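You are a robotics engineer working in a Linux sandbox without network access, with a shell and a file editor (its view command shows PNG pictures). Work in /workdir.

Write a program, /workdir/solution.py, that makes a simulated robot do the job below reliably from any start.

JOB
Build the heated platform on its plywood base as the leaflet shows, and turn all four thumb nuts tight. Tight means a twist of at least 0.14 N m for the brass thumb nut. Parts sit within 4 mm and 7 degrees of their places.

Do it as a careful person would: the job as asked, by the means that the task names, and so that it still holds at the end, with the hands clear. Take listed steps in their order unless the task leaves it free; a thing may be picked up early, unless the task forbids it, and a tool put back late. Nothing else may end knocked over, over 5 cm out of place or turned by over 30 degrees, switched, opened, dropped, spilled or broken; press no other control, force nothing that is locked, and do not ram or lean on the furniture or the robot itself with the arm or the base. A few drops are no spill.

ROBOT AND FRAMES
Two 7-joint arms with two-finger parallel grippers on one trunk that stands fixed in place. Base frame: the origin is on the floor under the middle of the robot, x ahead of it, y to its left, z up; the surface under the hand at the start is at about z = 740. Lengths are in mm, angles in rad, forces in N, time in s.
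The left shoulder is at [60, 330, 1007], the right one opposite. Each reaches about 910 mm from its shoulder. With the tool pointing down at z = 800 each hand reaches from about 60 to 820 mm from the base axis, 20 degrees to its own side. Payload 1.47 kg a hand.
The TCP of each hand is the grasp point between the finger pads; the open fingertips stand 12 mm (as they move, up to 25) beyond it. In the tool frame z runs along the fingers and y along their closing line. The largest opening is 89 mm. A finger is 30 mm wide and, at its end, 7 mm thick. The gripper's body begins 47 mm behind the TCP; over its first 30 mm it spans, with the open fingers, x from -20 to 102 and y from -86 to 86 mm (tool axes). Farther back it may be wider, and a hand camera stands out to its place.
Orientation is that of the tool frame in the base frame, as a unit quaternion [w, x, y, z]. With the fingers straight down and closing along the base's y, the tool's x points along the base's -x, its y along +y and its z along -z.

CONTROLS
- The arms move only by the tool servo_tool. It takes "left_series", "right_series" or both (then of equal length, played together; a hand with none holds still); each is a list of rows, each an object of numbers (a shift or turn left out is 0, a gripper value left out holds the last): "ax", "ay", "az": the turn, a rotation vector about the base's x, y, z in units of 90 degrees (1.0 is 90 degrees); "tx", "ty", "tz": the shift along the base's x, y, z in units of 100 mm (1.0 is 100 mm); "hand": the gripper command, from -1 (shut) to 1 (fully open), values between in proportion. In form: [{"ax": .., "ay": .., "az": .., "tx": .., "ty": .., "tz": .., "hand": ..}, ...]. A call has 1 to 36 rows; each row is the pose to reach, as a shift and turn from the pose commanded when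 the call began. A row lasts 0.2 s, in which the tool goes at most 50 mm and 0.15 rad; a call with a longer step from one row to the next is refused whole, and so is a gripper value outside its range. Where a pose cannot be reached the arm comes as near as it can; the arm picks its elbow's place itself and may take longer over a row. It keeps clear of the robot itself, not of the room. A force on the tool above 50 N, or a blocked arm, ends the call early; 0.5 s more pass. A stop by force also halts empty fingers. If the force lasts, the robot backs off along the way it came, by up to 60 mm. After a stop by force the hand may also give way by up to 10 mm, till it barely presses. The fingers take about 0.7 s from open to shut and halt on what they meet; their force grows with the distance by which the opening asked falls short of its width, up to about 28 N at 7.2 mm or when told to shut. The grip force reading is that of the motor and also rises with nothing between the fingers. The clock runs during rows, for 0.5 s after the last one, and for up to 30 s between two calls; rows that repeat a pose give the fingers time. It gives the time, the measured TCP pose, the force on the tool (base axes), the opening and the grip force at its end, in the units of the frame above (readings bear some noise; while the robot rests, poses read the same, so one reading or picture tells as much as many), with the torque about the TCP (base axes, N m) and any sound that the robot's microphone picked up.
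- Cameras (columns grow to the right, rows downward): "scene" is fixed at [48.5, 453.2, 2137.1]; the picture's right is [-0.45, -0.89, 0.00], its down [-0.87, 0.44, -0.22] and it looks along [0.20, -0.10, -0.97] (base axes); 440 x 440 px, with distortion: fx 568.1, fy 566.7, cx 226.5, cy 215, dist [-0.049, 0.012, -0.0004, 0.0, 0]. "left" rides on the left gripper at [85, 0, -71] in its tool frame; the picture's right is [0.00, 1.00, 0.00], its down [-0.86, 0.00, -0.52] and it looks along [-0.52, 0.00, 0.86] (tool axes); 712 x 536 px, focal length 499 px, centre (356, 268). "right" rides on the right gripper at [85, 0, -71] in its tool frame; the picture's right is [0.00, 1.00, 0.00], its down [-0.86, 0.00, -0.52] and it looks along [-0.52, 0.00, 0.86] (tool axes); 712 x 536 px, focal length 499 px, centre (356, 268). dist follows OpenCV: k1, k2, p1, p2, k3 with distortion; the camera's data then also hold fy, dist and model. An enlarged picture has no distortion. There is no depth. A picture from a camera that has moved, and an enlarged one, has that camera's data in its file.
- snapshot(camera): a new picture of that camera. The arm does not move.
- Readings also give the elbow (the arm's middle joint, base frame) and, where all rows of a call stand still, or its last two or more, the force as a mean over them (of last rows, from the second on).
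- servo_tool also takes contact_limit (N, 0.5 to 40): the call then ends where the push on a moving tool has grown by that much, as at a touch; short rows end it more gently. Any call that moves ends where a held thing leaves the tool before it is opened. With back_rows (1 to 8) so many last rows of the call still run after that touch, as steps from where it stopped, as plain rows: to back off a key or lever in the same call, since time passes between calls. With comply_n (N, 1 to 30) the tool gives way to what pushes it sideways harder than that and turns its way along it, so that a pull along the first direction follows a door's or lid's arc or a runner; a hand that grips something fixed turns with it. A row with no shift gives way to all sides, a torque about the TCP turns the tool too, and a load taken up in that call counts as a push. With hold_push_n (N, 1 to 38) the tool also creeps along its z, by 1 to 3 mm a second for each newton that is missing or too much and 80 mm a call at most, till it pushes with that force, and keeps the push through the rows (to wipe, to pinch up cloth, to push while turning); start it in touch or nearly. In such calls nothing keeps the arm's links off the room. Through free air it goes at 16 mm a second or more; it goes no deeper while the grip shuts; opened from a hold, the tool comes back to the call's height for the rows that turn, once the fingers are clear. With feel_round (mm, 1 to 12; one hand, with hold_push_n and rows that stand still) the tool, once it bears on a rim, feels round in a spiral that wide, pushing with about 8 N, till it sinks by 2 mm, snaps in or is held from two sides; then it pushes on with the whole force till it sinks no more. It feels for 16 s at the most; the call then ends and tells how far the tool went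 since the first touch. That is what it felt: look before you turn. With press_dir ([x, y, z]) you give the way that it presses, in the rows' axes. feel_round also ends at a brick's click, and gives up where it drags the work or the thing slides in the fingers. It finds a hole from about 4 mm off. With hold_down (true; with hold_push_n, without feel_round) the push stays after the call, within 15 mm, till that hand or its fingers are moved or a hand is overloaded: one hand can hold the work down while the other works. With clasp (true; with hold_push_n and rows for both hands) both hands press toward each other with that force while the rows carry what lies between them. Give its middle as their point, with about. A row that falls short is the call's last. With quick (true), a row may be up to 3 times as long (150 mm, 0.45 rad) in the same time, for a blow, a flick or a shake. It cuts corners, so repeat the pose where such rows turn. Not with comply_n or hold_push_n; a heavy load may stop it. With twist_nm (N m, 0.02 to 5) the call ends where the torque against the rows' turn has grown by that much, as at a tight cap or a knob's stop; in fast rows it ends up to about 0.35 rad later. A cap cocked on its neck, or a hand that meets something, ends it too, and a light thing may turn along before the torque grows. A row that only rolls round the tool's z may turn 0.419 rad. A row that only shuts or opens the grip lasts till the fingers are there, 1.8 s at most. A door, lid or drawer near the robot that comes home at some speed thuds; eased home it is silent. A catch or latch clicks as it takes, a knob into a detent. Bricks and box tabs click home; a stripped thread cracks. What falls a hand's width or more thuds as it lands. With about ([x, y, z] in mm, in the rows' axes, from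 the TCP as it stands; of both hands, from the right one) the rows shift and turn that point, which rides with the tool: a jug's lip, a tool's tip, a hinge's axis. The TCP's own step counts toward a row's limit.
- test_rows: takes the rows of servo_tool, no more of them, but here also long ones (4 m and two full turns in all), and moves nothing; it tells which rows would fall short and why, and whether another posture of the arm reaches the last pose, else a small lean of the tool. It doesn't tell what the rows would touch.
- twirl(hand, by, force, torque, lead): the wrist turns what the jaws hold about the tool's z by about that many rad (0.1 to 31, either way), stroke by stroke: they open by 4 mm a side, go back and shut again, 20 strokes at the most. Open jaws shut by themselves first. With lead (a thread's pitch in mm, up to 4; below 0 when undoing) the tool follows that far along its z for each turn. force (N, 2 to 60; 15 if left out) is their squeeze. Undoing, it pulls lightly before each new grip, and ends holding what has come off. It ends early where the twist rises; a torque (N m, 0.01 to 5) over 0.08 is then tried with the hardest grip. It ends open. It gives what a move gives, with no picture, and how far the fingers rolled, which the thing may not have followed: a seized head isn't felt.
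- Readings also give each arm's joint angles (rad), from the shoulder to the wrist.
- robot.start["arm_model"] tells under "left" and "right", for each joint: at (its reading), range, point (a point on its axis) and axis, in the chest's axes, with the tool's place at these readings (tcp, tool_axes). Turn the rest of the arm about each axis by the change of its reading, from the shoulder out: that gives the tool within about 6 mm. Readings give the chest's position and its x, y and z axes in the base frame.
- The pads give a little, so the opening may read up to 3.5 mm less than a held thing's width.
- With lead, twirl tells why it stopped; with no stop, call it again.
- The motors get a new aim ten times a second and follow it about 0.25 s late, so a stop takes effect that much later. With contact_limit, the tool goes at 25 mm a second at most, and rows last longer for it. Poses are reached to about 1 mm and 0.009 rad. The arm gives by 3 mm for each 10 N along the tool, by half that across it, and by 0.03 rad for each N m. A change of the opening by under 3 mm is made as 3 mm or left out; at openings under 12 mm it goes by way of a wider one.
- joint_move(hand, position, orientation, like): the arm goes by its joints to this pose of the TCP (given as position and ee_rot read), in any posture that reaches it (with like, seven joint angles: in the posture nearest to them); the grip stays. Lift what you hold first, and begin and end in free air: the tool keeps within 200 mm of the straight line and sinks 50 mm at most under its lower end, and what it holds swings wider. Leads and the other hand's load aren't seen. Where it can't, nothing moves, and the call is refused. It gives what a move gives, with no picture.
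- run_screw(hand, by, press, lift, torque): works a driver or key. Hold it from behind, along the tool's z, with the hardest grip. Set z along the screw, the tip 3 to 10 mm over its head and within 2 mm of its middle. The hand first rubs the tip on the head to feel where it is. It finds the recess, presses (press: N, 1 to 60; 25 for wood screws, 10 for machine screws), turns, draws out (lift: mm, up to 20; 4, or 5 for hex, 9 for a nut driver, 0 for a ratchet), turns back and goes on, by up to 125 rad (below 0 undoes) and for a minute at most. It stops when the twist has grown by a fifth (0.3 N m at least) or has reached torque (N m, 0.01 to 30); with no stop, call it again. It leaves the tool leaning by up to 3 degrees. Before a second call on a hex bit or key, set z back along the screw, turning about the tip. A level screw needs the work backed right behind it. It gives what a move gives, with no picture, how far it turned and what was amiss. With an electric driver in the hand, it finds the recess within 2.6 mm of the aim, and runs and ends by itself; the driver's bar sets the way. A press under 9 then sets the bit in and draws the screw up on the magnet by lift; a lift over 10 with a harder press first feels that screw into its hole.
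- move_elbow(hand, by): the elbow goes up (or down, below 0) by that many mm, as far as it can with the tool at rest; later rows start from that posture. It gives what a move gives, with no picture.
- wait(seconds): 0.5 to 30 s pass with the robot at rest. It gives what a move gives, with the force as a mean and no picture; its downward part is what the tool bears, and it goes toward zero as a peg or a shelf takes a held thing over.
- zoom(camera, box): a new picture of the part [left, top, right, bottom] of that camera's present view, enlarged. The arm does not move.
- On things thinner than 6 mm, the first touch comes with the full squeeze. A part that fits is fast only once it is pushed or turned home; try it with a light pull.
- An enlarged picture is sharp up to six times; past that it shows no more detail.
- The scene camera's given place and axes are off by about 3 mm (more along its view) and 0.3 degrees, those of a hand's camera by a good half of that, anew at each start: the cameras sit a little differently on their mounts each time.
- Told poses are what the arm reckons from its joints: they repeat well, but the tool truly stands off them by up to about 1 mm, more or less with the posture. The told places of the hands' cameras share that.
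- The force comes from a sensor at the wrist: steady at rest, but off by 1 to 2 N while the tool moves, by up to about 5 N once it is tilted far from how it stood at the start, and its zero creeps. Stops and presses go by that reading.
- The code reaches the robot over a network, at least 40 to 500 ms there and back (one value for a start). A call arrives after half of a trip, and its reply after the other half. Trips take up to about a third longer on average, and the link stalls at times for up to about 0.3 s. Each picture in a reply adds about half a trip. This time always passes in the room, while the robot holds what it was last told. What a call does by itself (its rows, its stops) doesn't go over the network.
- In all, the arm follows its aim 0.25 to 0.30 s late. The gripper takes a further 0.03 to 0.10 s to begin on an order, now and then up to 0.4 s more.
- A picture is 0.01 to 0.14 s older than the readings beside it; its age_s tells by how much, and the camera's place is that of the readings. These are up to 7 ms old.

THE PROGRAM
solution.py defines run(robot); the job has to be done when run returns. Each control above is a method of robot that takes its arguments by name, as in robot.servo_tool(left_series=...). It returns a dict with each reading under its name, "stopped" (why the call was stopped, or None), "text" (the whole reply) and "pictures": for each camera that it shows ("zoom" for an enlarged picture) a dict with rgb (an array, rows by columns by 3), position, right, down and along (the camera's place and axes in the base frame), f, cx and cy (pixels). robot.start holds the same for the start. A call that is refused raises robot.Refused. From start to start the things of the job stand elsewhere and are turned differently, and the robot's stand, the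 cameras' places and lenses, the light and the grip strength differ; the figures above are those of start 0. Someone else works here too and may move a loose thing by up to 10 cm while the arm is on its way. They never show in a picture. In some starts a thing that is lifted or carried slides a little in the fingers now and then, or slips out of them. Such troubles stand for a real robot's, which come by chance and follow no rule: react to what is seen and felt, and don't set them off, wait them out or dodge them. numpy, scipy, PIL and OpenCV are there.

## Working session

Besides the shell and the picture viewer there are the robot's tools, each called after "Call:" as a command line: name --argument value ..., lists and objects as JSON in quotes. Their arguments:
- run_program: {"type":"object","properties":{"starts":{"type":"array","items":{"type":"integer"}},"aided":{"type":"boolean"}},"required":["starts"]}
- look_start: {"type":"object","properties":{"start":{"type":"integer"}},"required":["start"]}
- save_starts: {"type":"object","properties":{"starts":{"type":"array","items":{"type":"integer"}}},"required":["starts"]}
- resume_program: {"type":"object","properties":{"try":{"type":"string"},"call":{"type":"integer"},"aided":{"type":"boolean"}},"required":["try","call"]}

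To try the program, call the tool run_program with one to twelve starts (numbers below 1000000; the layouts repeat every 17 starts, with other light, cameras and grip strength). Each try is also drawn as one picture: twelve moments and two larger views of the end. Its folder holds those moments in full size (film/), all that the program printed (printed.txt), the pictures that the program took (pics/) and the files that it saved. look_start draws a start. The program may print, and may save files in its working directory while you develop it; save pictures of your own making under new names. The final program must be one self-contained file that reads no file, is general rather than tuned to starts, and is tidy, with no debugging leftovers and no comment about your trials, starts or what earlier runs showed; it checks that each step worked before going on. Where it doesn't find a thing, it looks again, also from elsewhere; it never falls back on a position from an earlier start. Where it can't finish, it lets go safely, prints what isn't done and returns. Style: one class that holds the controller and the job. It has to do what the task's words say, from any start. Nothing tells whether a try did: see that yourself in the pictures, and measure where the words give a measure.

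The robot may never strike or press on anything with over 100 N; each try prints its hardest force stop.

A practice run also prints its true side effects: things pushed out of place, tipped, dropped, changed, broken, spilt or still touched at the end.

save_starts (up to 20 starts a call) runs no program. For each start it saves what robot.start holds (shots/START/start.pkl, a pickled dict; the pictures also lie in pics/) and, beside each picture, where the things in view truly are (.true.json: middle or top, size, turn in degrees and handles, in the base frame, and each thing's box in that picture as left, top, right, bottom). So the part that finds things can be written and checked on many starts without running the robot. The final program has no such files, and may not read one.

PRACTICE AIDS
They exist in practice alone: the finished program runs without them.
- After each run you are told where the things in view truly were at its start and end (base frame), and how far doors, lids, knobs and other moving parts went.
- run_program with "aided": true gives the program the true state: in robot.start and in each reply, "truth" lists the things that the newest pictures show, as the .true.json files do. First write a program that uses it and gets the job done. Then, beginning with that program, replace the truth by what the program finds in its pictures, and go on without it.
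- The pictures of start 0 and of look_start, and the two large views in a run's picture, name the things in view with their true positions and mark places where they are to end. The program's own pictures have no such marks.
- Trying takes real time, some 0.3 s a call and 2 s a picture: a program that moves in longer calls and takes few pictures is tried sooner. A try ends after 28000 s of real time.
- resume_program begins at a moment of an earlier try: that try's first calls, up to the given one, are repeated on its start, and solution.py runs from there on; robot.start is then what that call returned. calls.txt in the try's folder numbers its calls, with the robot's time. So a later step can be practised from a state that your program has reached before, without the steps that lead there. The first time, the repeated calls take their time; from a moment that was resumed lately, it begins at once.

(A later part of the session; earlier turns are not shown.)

```bash
cd /workdir && cat src/d_kin.py src/e_find.py
```

```text
# ------------------------------------------------------------------------------------------------------------- arms

CRUISE = 818.0    # the height that a travelling hand and its load keep above
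STANDOFF = 40.0   # how far back from a grasp the hand takes its close look
SPARE = np.array([0.1, 0.1, 0.1, 0.04, 0.1, 0.1, 0.2])


def chain_of(model, chest):
    """An arm's joints in the base frame, from the robot's own model of it."""
    return Record(at=np.array(model["at"]), limits=np.array(model["range"]).T, points=apply(chest, model["point"]),
                  axes=unit(np.array(model["axis"]) @ chest[:3, :3].T),
                  tool=chest @ pose(model["tcp"], Rotation.from_matrix(np.array(model["tool_axes"]).T).as_matrix()))


def forward(chain, joints):
    """The tool's pose, and a point and the direction of each joint's axis."""
    turn, shift, points, axes = np.eye(3), np.zeros(3), [], []
    for point, axis, angle in zip(chain.points, chain.axes, joints - chain.at):
        points.append(turn @ point + shift)
        axes.append(turn @ axis)
        turn = turn @ cv2.Rodrigues(axis * angle)[0]
        shift = points[-1] - turn @ point
    return pose(shift, turn) @ chain.tool, np.array(points), np.array(axes)


def posture(chain, target):
    """Joint angles that reach a tool pose with the elbow up, clear of the shoulders and the joints' limits, or None."""
    wrist, shoulder = apply(target, -240 * Z), chain.points[0]
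    out, across = wrist - shoulder, abs(shoulder[1]) * Y
    if norm(out) > 725 or norm(wrist - np.clip(wrist, shoulder * (1 - Y) - across, shoulder * (1 - Y) + across)) < 150:
        return None
    joints = np.array([np.arctan2(out[1], out[0]) * np.sign(chain.axes[0, 2]), 0.2, 0, 1.8, 0, 1.1, 0])
    joints[6] = turn_between(forward(chain, joints)[0], target) @ forward(chain, joints)[2][6]
    free = [0, 1, 3, 4, 5, 6]
    for _ in range(30):
        tool, points, axes = forward(chain, joints)
        miss = np.r_[(target[:3, 3] - tool[:3, 3]) / 300, cv2.Rodrigues(target[:3, :3] @ tool[:3, :3].T)[0][:, 0]]
        if norm(miss) < 2e-3:
            joints[6] = (joints[6] + PI) % (2 * PI) - PI
            inside = np.all((joints > chain.limits[0] + SPARE) & (joints < chain.limits[1] - SPARE))
            return joints if inside and joints[3] > 0.7 and abs(joints[4]) < 2 else None
        slopes = np.c_[np.cross(axes, tool[:3, 3] - points) / 300, axes][free].T
        step = slopes.T @ np.linalg.solve(slopes @ slopes.T + 0.002 * np.eye(6), miss)
        joints[free] += step * min(1, 0.5 / norm(step))
    return None


def working_posture(chain, target):
    """The posture for a grasp, if the arm also reaches the places from which it comes down to it."""
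    joints = posture(chain, target)
    above = (pose((x, y, CRUISE + 45), target[:3, :3]) for x, y, _ in apply(target, [0 * Z, -STANDOFF * Z]))
    return None if joints is None or any(posture(chain, p) is None for p in above) else joints


def upright(tool):
    """The tool's axes once it is swung to point straight down."""
    return turned(tool, swing(tool[:3, 2], -Z))[:3, :3]


def roll_between(a, b):
    """The roll about the tool's z that is left of the turn from a to b once the z axes agree."""
    return turn_between(turned(a, swing(a[:3, 2], b[:3, 2])), b) @ b[:3, 2]


def path(a, b, step=48.0, roll=None):
    """Poses from a (left out) straight to b. The tool rolls the way round that comes nearest to roll."""
    lean, twist = swing(a[:3, 2], b[:3, 2]), roll_between(a, b)
    if roll is not None:
        twist += 2 * PI * round((roll - twist) / (2 * PI))
    count = 1 + int(max(gap(a, b)[0] / step, np.hypot(norm(lean), twist) / 0.145))
    return [turned(shifted(a, t * (b[:3, 3] - a[:3, 3])), t * lean) @ spin(Z, t * twist)
            for t in np.arange(1, count + 1) / count]


def roll_by_joints(chain, a, b):
    """How far the tool rolls as the joints go from a to b."""
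    tools = [forward(chain, a + t * (b - a))[0] for t in np.linspace(0, 1, 9)]
    return sum(map(roll_between, tools, tools[1:]))


# ---------------------------------------------------------------------------------------------------- finding things

LYING = (3, 3, 0.5, 0.004, 0.004, 0.1)       # the spread of a fit for a part that keeps its height and tilt
LEANING = (4, 4, 6, 0.15, 0.15, 0.15)        # for one that may lean
PROPPED = (4, 4, 0.7, 0.15, 0.15, 0.15)      # for one that may lean, at a known height
SEATED = (0.5, 0.5, 1.5, 0.03, 0.03, 0.03)   # and for one in its seat


def reddish(colours):
    return (colours[..., 0] > 1.42 * colours[..., 1] + 3) & (colours[..., 0] > 1.7 * colours[..., 2])


def bluish(colours):
    return (colours[..., 2] > 1.25 * colours[..., 0] + 8) & (colours[..., 1] > colours[..., 0])


def find_mat(view):
    """The pose of the middle of the blue mat's top, and the share of it that shows."""
    xs, ys = np.arange(0, 1100, 10.0), np.arange(-800, 1200, 10.0)
    grid = lattice(xs, ys, [MAT_TOP])
    blue = (shows(view, grid) & bluish(colours_at(view, grid))).reshape(len(xs), len(ys)).astype(np.float32)
    cells, best = lattice(np.arange(-450, 451, 10), np.arange(-450, 451, 10), [0]), []
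    for yaw in np.radians(np.arange(-45, 46)):
        beyond = (np.abs(apply(spin(Z, -yaw), cells)[:, :2]) - MAT_HALF).max(1).reshape(91, 91)
        kernel = np.clip(-beyond / 5, -1, 1) * (beyond < 30)
        score = cv2.filter2D(blue, -1, kernel / kernel.clip(0).sum(), borderType=cv2.BORDER_CONSTANT)
        i, j = np.unravel_index(score.argmax(), score.shape)
        best.append((score[i, j], xs[i], ys[j], yaw))
    share, x, y, yaw = max(best)
    return pose((x, y, MAT_TOP), Z * yaw), share


def shifts_within(reach, step, heights=(0,)):
    return lattice(spaced(-reach, reach, step), spaced(-reach, reach, step), heights)


def turns_within(where, reach, step, about=np.zeros(3), axis=Z):
    """The pose under a range of turns about an axis through one of its points."""
    return [turned_about(where, apply(where, about), axis * angle) for angle in spaced(-reach, reach, step)]


def true_camera(views):
    """How the camera truly sits in the tool's frame, from its views of the open fingers."""
    shape, views = fingers(FULL_OPENING), [seen_from(view, CAMERA) for view in views]
    for view in views:
        view.screens = []
    shifts = shifts_within(4, 1, spaced(-7, 7, 1)) @ CAMERA[:3, :3].T
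    guess = search(views[0], shape, [np.eye(4)], shifts, 0.8, ())[0][1]
    where, _ = fit(views, shape, guess, (2, 2, 3, 0.004, 0.004, 0.004), axes=CAMERA, mean=np.eye(4))
    return inv(where) @ CAMERA


def find_leaflet(view, mat):
    """The pose of the leaflet, which stands behind the mat and leans back."""
    guesses = turns_within(mat @ pose((260, 0, TABLE - MAT_TOP)) @ spin(Y, LEAFLET_LEAN), 0.2, 0.02)
    shifts = lattice(spaced(-90, 90, 6), spaced(-240, 240, 6), [0]) @ mat[:3, :3].T
    return max(search(view, LEAFLET, guesses, shifts, 6, ()), key=lambda f: f[0], default=(0, guesses[10]))[1]


def find_base(view, mat):
    """The rough pose of the plywood base, which lies about the middle of the mat."""
    return search(view, BASE, turns_within(mat @ pose((0, 0, 9)), PI, 0.04), shifts_within(70, 5), 5)[0][1]


def cover(view, solids):
    """A mask of where the solids lie in the picture."""
    mask = np.zeros(view.rgb.shape[:2], np.uint8)
    for shape, where, *_ in solids:
        for corners in corner_sets(shape):
            pixels = np.clip(project(view, apply(where, corners)), -9999, 9999)
            cv2.fillConvexPoly(mask, cv2.convexHull(pixels.astype(np.int32)), 1)
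    return mask


def grown(mask, pixels, operation=cv2.MORPH_DILATE):
    return cv2.morphologyEx(mask, operation, cv2.getStructuringElement(cv2.MORPH_ELLIPSE, (2 * int(pixels) + 1,) * 2))


def scale_on_mat(view):
    return scale_at(view, on_plane(view, view.size / 2, MAT_TOP))


def filled(mask):
    """A mask of each blob, without its holes."""
    return [cv2.drawContours(np.zeros_like(mask), [outline], 0, 1, -1)
            for outline in cv2.findContours(mask, cv2.RETR_EXTERNAL, cv2.CHAIN_APPROX_NONE)[0] if len(outline) > 12]


def outlines(view, solids):
    """A mask of the solids' edges."""
    mask = np.zeros(view.rgb.shape[:2], np.uint8)
    for shape, where in solids:
        for point, way in zip(apply(where, shape.points), 2.5 * shape.tangents @ where[:3, :3].T):
            if (point - view.eye) @ view.camera[:3, 2] > 30:
                cv2.line(mask, *map(tuple, project(view, [point - way, point + way]).astype(int)), 1)
    return mask


def muted(view, solids, flats):
    """The same view, in which a search gives little weight to the solids and to the edges of the flats."""
    explained = grown(cover(view, solids) | outlines(view, flats), 1 + 1.5 * scale_on_mat(view))
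    return Record(**{**vars(view), "cache": {}, "explained": explained.astype(np.float32)})


def merged(view, patches, reach):
    """The patches, widened by reach so that the pieces of one thing join up."""
    apart = cv2.distanceTransform(np.uint8(sum(patches, np.zeros(view.rgb.shape[:2])) == 0), cv2.DIST_L2, 3)
    return filled(np.uint8(apart < reach * scale_on_mat(view)))


def strange_patches(view, solids, board, mat):
    """Masks of the patches near the mat whose edges or colour nothing known explains."""
    scale = scale_on_mat(view)
    blur = max(1.0, round(scale / 2))
    slope = blur * np.sqrt(sum(np.sum(np.square(cv2.Scharr(smoothed(view, blur), cv2.CV_32F, *d) / 16), 2)
                               for d in ((1, 0), (0, 1))))
    bare = grown(cover(view, [(box(*np.outer(MAT_HALF, SIDES), (0, 0)), mat)]), 1.5 * scale, cv2.MORPH_ERODE)
    bare, colours = bare > grown(cover(view, [(BOARD, board)]), 2 * scale), view.rgb.astype(np.float32)
    odd = (slope > 22) | (bare & ~bluish(colours)) | (reddish(colours) & (colours[..., 0] > 130))
    rows, columns = np.nonzero(odd & (grown(cover(view, [*solids, *view.screens]), 1 + 2.5 * scale) == 0))
    x, y, _ = apply(inv(mat), on_plane(view, np.c_[columns, rows], TABLE)).T
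    near = (x > -MAT_HALF[0] - 42) & (x < MAT_HALF[0] + 130) & (np.abs(y) < MAT_HALF[1] + 130)
    busy = np.zeros(odd.shape, np.uint8)
    busy[rows[near], columns[near]] = 1
    rims = grown(outlines(view, [(MAT, mat), (BOARD, board)]), 1 + 2 * scale)
    busy &= 1 - rims | grown(grown(busy & 1 - rims, 0.5 * scale, cv2.MORPH_OPEN), 7 * scale)
    busy = sum(filled(grown(busy, 5 * scale, cv2.MORPH_CLOSE)), np.zeros_like(busy))
    return [patch for patch in filled(grown(busy, 2.7 * scale, cv2.MORPH_OPEN)) if patch.sum() > 40 * scale ** 2]


def patches_on_heater(view, heater, solids):
    """Masks of what hides the heater's red face, apart from its print and the solids."""
    scale = scale_on_mat(view)
    bare = cover(view, [(HEATER_FACE, heater)]) > grown(cover(view, [*solids, *view.screens]), 2 * scale)
    return filled(grown(np.uint8(bare & ~reddish(view.rgb.astype(np.float32))), 3.5 * scale, cv2.MORPH_OPEN))


def on_floor(kind, turn, points=None):
    """The pose of a part that is turned so and touches the floor, with its middle over the origin."""
    low = apply(turn, kind.points if points is None else points)[:, 2].min()
    return pose(np.r_[-apply(turn, kind.middle)[:2], -low]) @ turn


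def ways_to_rest(kind, stand=True):
    """Each way that a part may lie, the usual one first: what shows of it, and its pose on the floor."""
    ways = [(kind.shape, on_floor(kind, rest)) for rest in kind.rests]
    if stand and kind.stand:
        ways.insert(0, (join(kind.shape, kind.stand), on_floor(kind, np.eye(4), extent_of(kind.stand))))
    return ways


def stands_on_axis(kind, where):
    return kind.axis is not None and abs(where[2, :3] @ kind.axis) > 0.9


def settle(views, kind, shape, guess, reach, others):
    """Refines the pose of a part that keeps its height and tilt, and is within reach of the guess."""
    step = max(reach / 4, 0.6)
    swing_reach = 0 if stands_on_axis(kind, guess) else min(1.2 * reach / kind.radius, 0.5)
    found = search(views[0], shape, turns_within(guess, swing_reach, step / kind.radius, kind.middle),
                   shifts_within(reach, step), step, others)
    if not found:
        return guess, 0.0
    return fit(views, shape, found[0][1], LYING, 1.2 * step + 0.5, others)


def weight_of(view, kind, found, others):
    """How many more edge points a fitted pose explains than chance would."""
    where, share = found
    return len(edges_in(view, kind.shape, where, others)[0]) * (share - 0.4) * (1 if right_colour(view, kind, where, others) else 0.3)


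def best_double(view, kind, found, others):
    """Of a fitted pose and those that look much like it, the one that explains the most."""
    where, rivals = found[0], []
    for double in kind.doubles:
        rise = np.diff([apply(p, kind.points)[:, 2].min() for p in (where @ double, where)]) * (abs(where[2, 2]) > 0.99)
        rivals.append(settle([view], kind, kind.shape, shifted(where @ double, rise * Z), 3, others))
    return max([found, *rivals], key=lambda f: weight_of(view, kind, f, others))


def laid(kind, where, eye, height_at):
    """The pose, along the same sight line, in which a part that lies about so would rest on what is under it."""
    for _ in range(3):
        points, middle = apply(where, kind.points[::3]), apply(where, kind.middle)
        levers = np.c_[np.ones(len(points)), (points - middle)[:, :2]]
        rise, slope_x, slope_y = linprog(X, -levers, points[:, 2] - height_at(points), bounds=[(-99, 99), (-0.3, 0.3), (-0.3, 0.3)]).x
        where = shifted(turned_about(where, middle, (slope_y, -slope_x, 0)), (eye - middle) * rise / (eye - middle)[2])
    return where


def grounded(kind, where, eye, height_at):
    """The nearest pose along the same sight line in which a part neither floats nor sinks into what is under it."""
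    for _ in range(2):
        points, sight = apply(where, kind.points), eye - apply(where, kind.middle)
        least, most = np.percentile(height_at(points, -1) - points[:, 2], 98), (height_at(points, 1) - points[:, 2]).max()
        where = shifted(where, sight / sight[2] * np.clip(0, least, most + 0.5))
    return where


def settle_leaning(view, kind, guess, others, height_at):
    """Refines the pose of a part that may lean on something, beginning with the ways in which it could rest there.

    The share that it gives is less than a fit's, as more is free, and less again for a pose in which it would not stay.
    """
    def refined(where):
        where, _ = fit([view], kind.shape, where, LEANING, 2.5 * step, others)
        return fit([view], kind.shape, grounded(kind, where, view.eye, height_at), PROPPED, 1.5 * step, others)
    levers = np.array([norm(np.delete(kind.points - kind.middle, k, 1), 1).max() for k in range(3)])
    free = 1 if kind.axis is None else 1 - kind.axis
    turns = np.unique(lattice(*np.outer(np.minimum(0.3, 6 / levers) * free, (-1, 0, 1))), axis=0)
    step = max(1.0, kind.radius / 45)
    best, most = refined(guess), 0
    starts = [guess] + [laid(kind, shifted(guess, by), view.eye, height_at) for by in shifts_within(4 * step, 4 * step)]
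    guesses = [p for start in starts for p in turns_within(start, 4 / kind.radius, 2 / kind.radius, kind.middle)]
    for reach in (7, 4, 4, 4):
        sight = view.eye - apply(best[0], kind.middle)
        shifts = np.vstack([shifts_within(reach * step, step) + sight * part for part in (-0.025, 0, 0.025)])
        fits = [refined(where) for _, where in search(view, kind.shape, guesses, shifts, step, others)[:5]]
        best = best_double(view, kind, max([best, *fits], key=lambda f: weight_of(view, kind, f, others)), others)
        before, most = most, weight_of(view, kind, best, others)
        if most < 1.04 * before:
            break
        guesses = [turned_about(best[0], apply(best[0], kind.middle), best[0][:3, :3] @ turn) for turn in turns]
    where, share = best
    stays = np.abs(apply(laid(kind, where, view.eye, height_at), kind.points) - apply(where, kind.points))[:, 2].max() < 6
    return where, share - (0.05 if stays or kind.axis is not None else 0.12)


def share_shown(view, shape, where, others):
    return shows(view, apply(where, edges_in_sight(shape, apply(inv(where), view.eye))[0]), others).mean()


def core_of(kind, where):
    """Points a little inside the part."""
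    return apply(where, kind.middle + 0.85 * (kind.points[::5] - kind.middle))


def right_colour(view, kind, where, others):
    def share_of(tint, points):
        tinted = tint(colours_at(view, points[shows(view, points, others)]))
        return tinted.mean() if len(tinted) else np.nan
    if kind.pale is not None and not share_of(lambda c: reddish(c) | bluish(c), apply(where, kind.pale)) < 0.4:
        return False
    red = share_of(reddish, core_of(kind, where))
    return red > 0.3 if kind.red else red < 0.8


def likeness(reading, kind, where, share):
    """The share of edges borne out: less for a partly hidden part, none for one off its patch or of the wrong colour."""
    view, core = reading.view, core_of(kind, where)
    shown = share_shown(view, reading.shape, where, reading.others)
    if shown < 0.4 or not right_colour(view, kind, where, reading.others):
        return 0.0
    if view.explained is not None:
        columns, rows = edges_in(view, kind.shape, where, reading.others)[1].astype(int).T
        share *= min(1, 2 * (1 - view.explained[rows, columns].mean()))
    columns, rows = project(view, core[shows(view, core, reading.others)]).astype(int).T
    return share * shown ** 0.3 * (reading.room[rows, columns].mean() > 0.75)


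def readings_of(view, patch, kind, ways, level_at, others):
    """Rough ways to read a patch as a part of this kind: the likeliest ones, and the best for each way to lie."""
    step, scale = max(2.0, kind.radius / 24), scale_on_mat(view)
    red = np.sum(reddish(view.rgb[patch > 0].astype(float)))
    extent = max(cv2.minAreaRect(cv2.findNonZero(patch))[1]) / scale
    if extent < 0.8 * min(kind.radius, 60) or (red if kind.red else patch.sum() - red) < 30 * scale ** 2:
        return []
    pitch, room = max(int(step * scale), 1), grown(patch, 3 * scale)
    cells = np.argwhere(room[::pitch, ::pitch])[:, ::-1] * pitch
    found = []
    for level, (way, (shape, rest)) in itertools.product(np.unique(level_at(on_plane(view, cells, MAT_TOP + 5))), enumerate(ways)):
        places = on_plane(view, cells, level + apply(rest, kind.middle)[2]) * [1, 1, 0]
        places = places[np.any([level_at(places + by) == level for by in shifts_within(0.3 * kind.radius, 99)], 0)]
        if len(places):
            guess = shifted(rest, places.mean(0) + level * Z)
            alike = any(gap(ABOUT_FACE @ rest, rest @ twin)[1] < 0.1 for twin in kind.twins)
            reach = 0 if stands_on_axis(kind, guess) else PI / 2 if alike else PI
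            guesses = turns_within(guess, reach, 1.6 * step / kind.radius, kind.middle)
            found += [Record(score=score, view=view, room=room, shape=shape, pose=where, way=way, reach=1.7 * step if kind.big else 1.3 * step, others=others)
                      for score, where in search(view, shape, guesses, places - places.mean(0), step)[:2]]
    return leading(found, 6)


def leading(readings, count):
    """So many of the best readings, and the best one of each other way to lie."""
    ranked = sorted(readings, key=lambda r: -r.score)
    return [r for k, r in enumerate(ranked) if k < count or all(r.way != other.way for other in ranked[:k])]
```

```bash
cd /workdir && cat src/e_plan.py src/f_arm.py
```

```text
# ---------------------------------------------------------------------------------------------------- planning grasps
# A hold is a frame on a part, with z along the fingers and y along their closing line. The TCP lies in its x-z plane,
# at a sideways offset and a depth. A crowd is the points of all that a hand must keep clear of, each with a margin.

def spun(kind, where):
    """The pose, and for a round part also its turns about its axis, beginning with one whose x axis lies level."""
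    if kind.axis is None:
        return [where]
    level = np.arctan2(-where[2, 0], where[2, :3] @ np.cross(kind.axis, X))
    return [where @ spin(kind.axis, level + k * PI / 12) for k in range(24)]


def equals(kind, where):
    """All the poses in which a part is as good as in this one."""
    return [other for twin in kind.twins for other in spun(kind, where @ twin)]


def quarter_turns(kind, where):
    """How many quarter turns a part lies from upright."""
    return round(np.arccos(np.clip(max(p[2, 2] for p in equals(kind, where)), -1, 1)) / (PI / 2))


def aligned(kind, where, seat):
    """Of the poses that are as good as the seat, the one that is turned least from where."""
    options = [seat @ twin for twin in kind.twins]
    if kind.axis is not None:
        options = [pose(p[:3, 3], turned(where, swing(where[:3, :3] @ kind.axis, p[:3, :3] @ kind.axis))[:3, :3])
                   for p in options]
    return min(options, key=lambda p: gap(where, p)[1])


def holds_on(kind):
    holds = []
    for place, side, k in itertools.product(kind.grips, SIDES, range(24)):
        if kind.axis is not None and (k if place.axis @ kind.axis else side < 0):
            continue
        across, along = side * place.axis, X if place.axis @ Z else -Z
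        frame = pose(place.points.mean(0), np.c_[np.cross(across, along), across, along]) @ spin(Y, k * PI / 12)
        points = apply(inv(frame), place.points[::1 + len(place.points) // 400 * 2])
        count = int((np.abs(points[:, 0]).max() + 10) / 3)
        holds.append(Record(frame=frame, width=place.width, points=points, offsets=3.0 * np.arange(-count, count + 1),
                            middle=apply(inv(frame), kind.middle)))
    return holds


def hand_room(points, margins, width, opening, offsets):
    """For each sideways offset, how deep the hand may go, closing from opening to width, before it meets a point."""
    x, y, z = points[:, 0], np.abs(points[:, 1]), points[:, 2]
    tip, out = max(tip_at(width), tip_at(opening)), opening / 2
    blocks = [(-16.05, 16.05, width / 2, out + 6.84, tip, 4.2), (-7.8, 7.8, width / 2, out + 14.1, tip - 10, 2.4),
              (-11, 11, width / 2, out + 29, tip - 35, 0)]
    blocks += [(c[0] - h[0] - 4, c[0] + h[0] + 4, 0, h[1] + 4, c[2] + h[2] + 4, 4)
               for c, h in zip(*(values[..., 0].T for values in cells_of(WRIST)[:2]))]
    room = np.full(len(offsets), 99.0)
    for low, high, inner, outer, front, corner in blocks:
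        beside = np.maximum(np.maximum(inner - y, y - outer), 0)
        near = (beside <= margins) & (z < front + 10) & (x > low + offsets[0] - 5) & (x < high + offsets[-1] + 5)
        if near.any():
            radius, aside = corner + np.sqrt(margins[near] ** 2 - beside[near] ** 2), x[near] - offsets[:, None]
            bulge = radius ** 2 - np.maximum(np.maximum(low + corner - aside, aside - high + corner), 0) ** 2
            room = np.minimum(room, np.where(bulge < 0, 99, z[near] - front + corner - np.sqrt(np.abs(bulge))).min(1))
    return room


def own_room(kind, hold, opening):
    """How deep the part itself lets the hand go, and no deeper than is of use."""
    points = apply(inv(hold.frame), kind.points)
    points[np.abs(points[:, 1]) < hold.width / 2 + 0.6, 1] = 0
    useful = min(hold.points[:, 2].min() + 16, hold.points[:, 2].max() + 6) - pad_end(hold.width)
    return np.minimum(useful, hand_room(points, np.full(len(points), 1.0), hold.width, opening, hold.offsets))


def hold_costs(hold, depths):
    """For each sideways offset, how poorly the pads hold the part at that depth."""
    x, z = hold.points[:, 0] - hold.offsets[:, None], hold.points[:, 2]
    bite = np.clip(np.minimum(PAD_HALF - np.abs(x), depths[:, None] + pad_end(hold.width) - z), 0, 5) + 1e-9
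    weights = bite / bite.sum(1, keepdims=True)
    mid_x, mid_z = np.sum(weights * x, 1), np.sum(weights * z, 1)
    spread = np.sqrt(np.sum(weights * ((x - mid_x[:, None]) ** 2 + (z - mid_z[:, None]) ** 2), 1)) + 1e-9
    lever = np.abs(hold.middle[0] - hold.offsets - mid_x)
    costs = 5 / bite.max(1) + 4 / np.minimum(spread, 5) + np.abs(mid_x) / 8 + lever / 15
    return np.where((bite.max(1) < 2.5) | (spread < 1), np.inf, costs)


def stances(hold, places, most_tilt, deepest, opening):
    """The ways to have a hand on the hold, with the part in one of the places."""
    found = []
    for place in places:
        frame = place.pose @ hold.frame
        tilt = np.arccos(np.clip(-frame[2, 2], -1, 1))
        if tilt <= most_tilt:
            room = hand_room(apply(inv(frame), place.crowd.points), place.crowd.margins, hold.width, opening, hold.offsets)
            depths = np.minimum(deepest, room)
            found.append(Record(place=place, frame=frame, depths=depths, costs=hold_costs(hold, depths), joints={},
                                cost=place.cost + 3 * tilt ** 2))
    return [stance for stance in found if np.isfinite(stance.costs).any()]


def best_grasp(kind, picks, goals, most_tilt, play, arms, effort):
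    """The best way for one of the arms to take the part from one of the picks to one of the goals, or None.

    play is how much wider than the part the hand opens at each end, and effort rates an arm's two postures.
    """
    options = []
    for hold in holds_on(kind):
        if all(any(-(p.pose[2, :3] @ hold.frame[:3, 2]) >= np.cos(most) for p in places)
               for places, most in ((picks, STEEPEST), (goals, most_tilt))):
            openings = [float(np.clip(hold.width + more, 13, FULL_OPENING)) for more in play]
            deepest = own_room(kind, hold, max(openings))
            ends = stances(hold, goals, most_tilt, deepest, openings[1])
            for start, end in itertools.product(ends and stances(hold, picks, STEEPEST, deepest, openings[0]), ends):
                costs = np.maximum(start.costs, end.costs)
                options.append((costs.min() + start.cost + end.cost, costs.argmin(), hold, start, end, openings))
    best = Record(cost=np.inf, arm=None)
    for cost, k, hold, start, end, openings in sorted(options, key=lambda o: o[0]):
        if cost >= best.cost:
            break
        tcp = pose((hold.offsets[k], 0, min(start.depths[k], end.depths[k])))
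        for arm in arms:
            postures = []
            for stance in (start, end):
                if (arm.side, k) not in stance.joints and all(p is not None for p in postures):
                    stance.joints[arm.side, k] = working_posture(arm.chain, stance.frame @ tcp)
                postures.append(stance.joints.get((arm.side, k)))
            if all(p is not None for p in postures) and cost + effort(arm, *postures) < best.cost:
                best = Record(cost=cost + effort(arm, *postures), arm=arm, pose=start.place.pose, goal=end.place.pose,
                              tool=hold.frame @ tcp, width=hold.width, openings=openings, joints=postures[0], then=None)
    return best if best.arm else None


# ---------------------------------------------------------------------------------------------------------- the job

STATIONS = (-280, 350, 135, -80)   # places along the mat from which it is surveyed
HANDOVER = (430, 0, 900)           # where a part goes from one hand to the other
PUSH = 30.0                        # how far a part is pushed that cannot be grasped where it lies
FELL_SHORT = "the arm fell short"


class PlatformBuilder:
    """The controller and the job. A step that fails raises RuntimeError, and is then tried afresh."""

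    def __init__(self, robot):
        self.robot = robot
        self.readings = dict(robot.start)
        chest = pose(self.readings["chest position"], np.array(self.readings["chest axes"]).T)
        self.arms = []
        for side, outward in (("left", 1), ("right", -1)):
            chain = chain_of(robot.start["arm_model"][side], chest)
            rest = pose((chain.points[0][0] + 200, chain.points[0][1] + 250 * outward, 1000), Z * (PI + outward)) @ DOWN
            self.arms.append(Record(side=side, chain=chain, rest=rest, camera=CAMERA, held=None, failed=[]))
            self.take_aim(self.arms[-1])
        self.mat = self.base = self.leaflet = self.last_seen = None
        self.things, self.stands, self.ghosts = [], [], []
        self.troubles = (RuntimeError, ValueError, robot.Refused)

    # ------------------------------------------------------------------------------------------------------ readings

    def call(self, control, **arguments):
        reply = getattr(self.robot, control)(**arguments)
        self.readings.update(reply)
        return reply

    def reading(self, arm, name):
        return np.array(self.readings[f"{arm.side}_{name}"], float)

    def tool(self, arm):
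        turn = Rotation.from_quat(np.roll(self.reading(arm, "ee_rot"), -1)).as_matrix()
        return pose(self.reading(arm, "position"), turn)

    def opening(self, arm):
        return float(self.reading(arm, "opening"))

    def look(self, arm, points=None):
        """A view from the hand's camera, enlarged to the points if any are given."""
        if points is None:
            reply = self.call("snapshot", camera=arm.side)
        else:
            whole = seen_from(view_of(self.robot.start["pictures"][arm.side]), self.tool(arm) @ arm.camera)
            pixels = np.clip(project(whole, points), 0, whole.size)
            half = np.clip(np.max(np.ptp(pixels, axis=0) / whole.size), 1 / 6, 1) * whole.size / 2
            middle = np.clip((pixels.min(0) + pixels.max(0)) / 2, half, whole.size - half)
            reply = self.call("zoom", camera=arm.side, box=[int(v) for v in np.r_[middle - half, middle + half].round()])
        view, opening = view_of(next(iter(reply["pictures"].values()))), round(self.opening(arm) * 2) / 2
        view.tool = pose(self.reading(arm, "position"), view.camera[:3, :3] @ CAMERA[:3, :3].T)
        view.screens = [(fingers(opening), view.tool, 0.4), (knuckles(opening), view.tool, 0)]
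        return seen_from(view, view.tool @ arm.camera)

    # -------------------------------------------------------------------------------------------------------- motion

    def take_aim(self, arm):
        """After a move that ended by itself, the commanded pose is known only from where the tool stands."""
        arm.aim, arm.doubt = self.tool(arm), 1.0

    def trim_aim(self, arm):
        """Each landing in free air tells a little more about the commanded pose."""
        tool, arm.doubt = self.tool(arm), arm.doubt / (1 + arm.doubt) + 0.02
        arm.aim = turned(shifted(arm.aim, arm.doubt * (tool - arm.aim)[:3, 3]), arm.doubt * turn_between(arm.aim, tool))

    def play(self, arm, poses, width=None, **options):
        """Runs the poses as rows. Gives why the arm stopped early, or None."""
        stopped, start = None, arm.aim
        while poses and not stopped:
            count = next((k for k, p in enumerate(poses[:36]) if gap(arm.aim, p)[1] > 2.9), 36)
            rows = []
            for p in poses[:count]:
                steps = np.r_[(p[:3, 3] - arm.aim[:3, 3]) / 100, turn_between(arm.aim, p) / (PI / 2)]
                rows.append(dict(zip(("tx", "ty", "tz", "ax", "ay", "az"), map(float, steps))))
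                if width is not None:
                    rows[-1]["hand"] = float(np.clip(2 * width / FULL_OPENING - 1, -1, 1))
            stopped = self.call("servo_tool", **{f"{arm.side}_series": rows}, **options)["stopped"]
            arm.aim, poses = poses[:count][-1], poses[count:]
            stopped = stopped or (None if self.arrived(arm, arm.aim) else FELL_SHORT)
        if stopped:
            self.take_aim(arm)
        self.check_load(arm, start)
        return stopped

    def check_load(self, arm, start):
        """A part that is gone from the fingers has fallen some way back toward the start, as the arm stops late."""
        if arm.held and self.opening(arm) < 2:
            back = (start - arm.aim)[:3, 3]
            self.forget(arm.held, arm.aim[:3, 3] + unit(back) * min(norm(back), 90))
            arm.held = None
            raise RuntimeError("it slipped out of the fingers")

    def move(self, arm, *targets, step=45.0, **options):
        """Goes straight from target to target. Gives why the arm stopped early, or None."""
        poses = [arm.aim]
        for target in targets:
            poses += path(poses[-1], target, step)
        return self.play(arm, poses[1:], **options)

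    def grip(self, arm, width):
        self.play(arm, [arm.aim], width)

    def bulk(self, arm):
        """Points round the hand and its load, in the tool's frame."""
        load = [apply(arm.hold, extent_of(arm.held.kind.shape))] if arm.held else []
        return np.vstack([extent_of(fingers(20)), skin(WRIST, 30), *load])

    def raised(self, arm, tool):
        return shifted(tool, Z * max(0, CRUISE - apply(tool, self.bulk(arm))[:, 2].min()))

    def route(self, arm, start, end, roll):
        """Poses across the mat. Near the leaflet, the hand turns over the mat's middle."""
        poses = path(start, end, roll=roll)
        if any(distance(LEAFLET, apply(inv(self.leaflet) @ p, self.bulk(arm))).min() < 25 for p in poses[:-1]):
            middle = apply(self.mat, apply(inv(self.mat), (start + end)[:3, 3] / 2) * [0, 1, 1])
            before, after = pose(middle, start[:3, :3]), pose(middle, end[:3, :3])
            poses = path(start, before) + path(before, after, roll=roll) + path(after, end)
        return [self.raised(arm, p) for p in poses]

    def travel(self, arm, target, width=None):
        """Goes up, across and down to the target."""
        for other in self.arms:
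            if other is not arm and not other.held and target is not arm.rest:
                self.park(other)
        joints = posture(arm.chain, target)
        roll = None if joints is None else roll_by_joints(arm.chain, self.reading(arm, "joint angles"), joints)
        start, end = self.raised(arm, arm.aim), self.raised(arm, target)
        stopped = self.play(arm, path(arm.aim, start) + self.route(arm, start, end, roll) + path(end, target), width)
        if stopped == FELL_SHORT and gap(arm.aim, end)[0] < 30 and gap(arm.aim, end)[1] < 0.3:
            stopped = self.move(arm, target)
        if joints is not None and (stopped == FELL_SHORT or not stopped and self.cramped(arm)):
            self.unwind(arm, shifted(end, 70 * Z), joints)
            stopped = self.move(arm, target)
        if stopped:
            raise RuntimeError(f"the {arm.side} hand did not get there")
        self.trim_aim(arm)

    def cramped(self, arm):
        return np.abs(self.reading(arm, "joint angles") - arm.chain.limits)[:, ::2].min() < 0.05

    def unwind(self, arm, target, joints):
        """Goes up, and then by the joints, where a straight way has led into a joint's limit."""
        self.move(arm, shifted(self.raised(arm, arm.aim), 70 * Z))
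        self.call("joint_move", hand=arm.side, position=target[:3, 3].tolist(), like=joints.tolist(),
                  orientation=np.roll(Rotation.from_matrix(target[:3, :3]).as_quat(), 1).tolist())
        self.take_aim(arm)

    def arrived(self, arm, target):
        shift, turn = gap(self.tool(arm), target)
        return shift < 6 and turn < 0.06

    def park(self, arm):
        if not self.arrived(arm, arm.rest):
            self.travel(arm, arm.rest)

    def look_down(self, arms, place, headings, centred=False):
        """Takes a camera, with the fingers wide open, to a place in the mat's frame. Gives the arm, or None.

        If centred, it stands back so far that the spot under that place lies in the clear part of its picture.
        """
        options = []
        for arm, heading, tilt in itertools.product(arms, headings, (0.35, 0.15)):
            tool = pose(turn=self.mat[:3, :3]) @ spin(Z, heading) @ spin(Y, tilt) @ DOWN
            sight = apply(pose(turn=(tool @ CAMERA)[:3, :3]), (0, -0.14, 1))
            tool = shifted(tool, apply(self.mat, place) - (tool @ CAMERA)[:3, 3] + centred * place[2] * (sight / sight[2] - Z))
            joints = posture(arm.chain, tool)
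            if joints is not None:
                options.append((self.effort(arm, joints) - 5 * tilt, arm, tool))
        for _, arm, tool in sorted(options, key=lambda option: option[0])[:2]:
            try:
                self.travel(arm, tool, FULL_OPENING)
                return arm
            except self.troubles as trouble:
                print(f"looking: {trouble}")
        return None

    def effort(self, arm, *postures):
        """A cost for going through the postures, for being near the joints' limits, and for repeating a failed grasp."""
        steps = np.abs(np.diff([self.reading(arm, "joint angles"), *postures], axis=0)).max(1).sum()
        room = np.minimum(postures - arm.chain.limits[0], arm.chain.limits[1] - postures)
        stretch = np.maximum(1.1 - np.array(postures)[:, 3], 0).sum()
        repeats = sum(np.abs(joints - postures[0]).max() < 0.12 for joints in arm.failed)
        return (0.15 * steps + np.maximum(0.5 - room, 0).sum() + stretch + repeats ** 2
                + 0.7 * self.arrived(arm, arm.rest))
```

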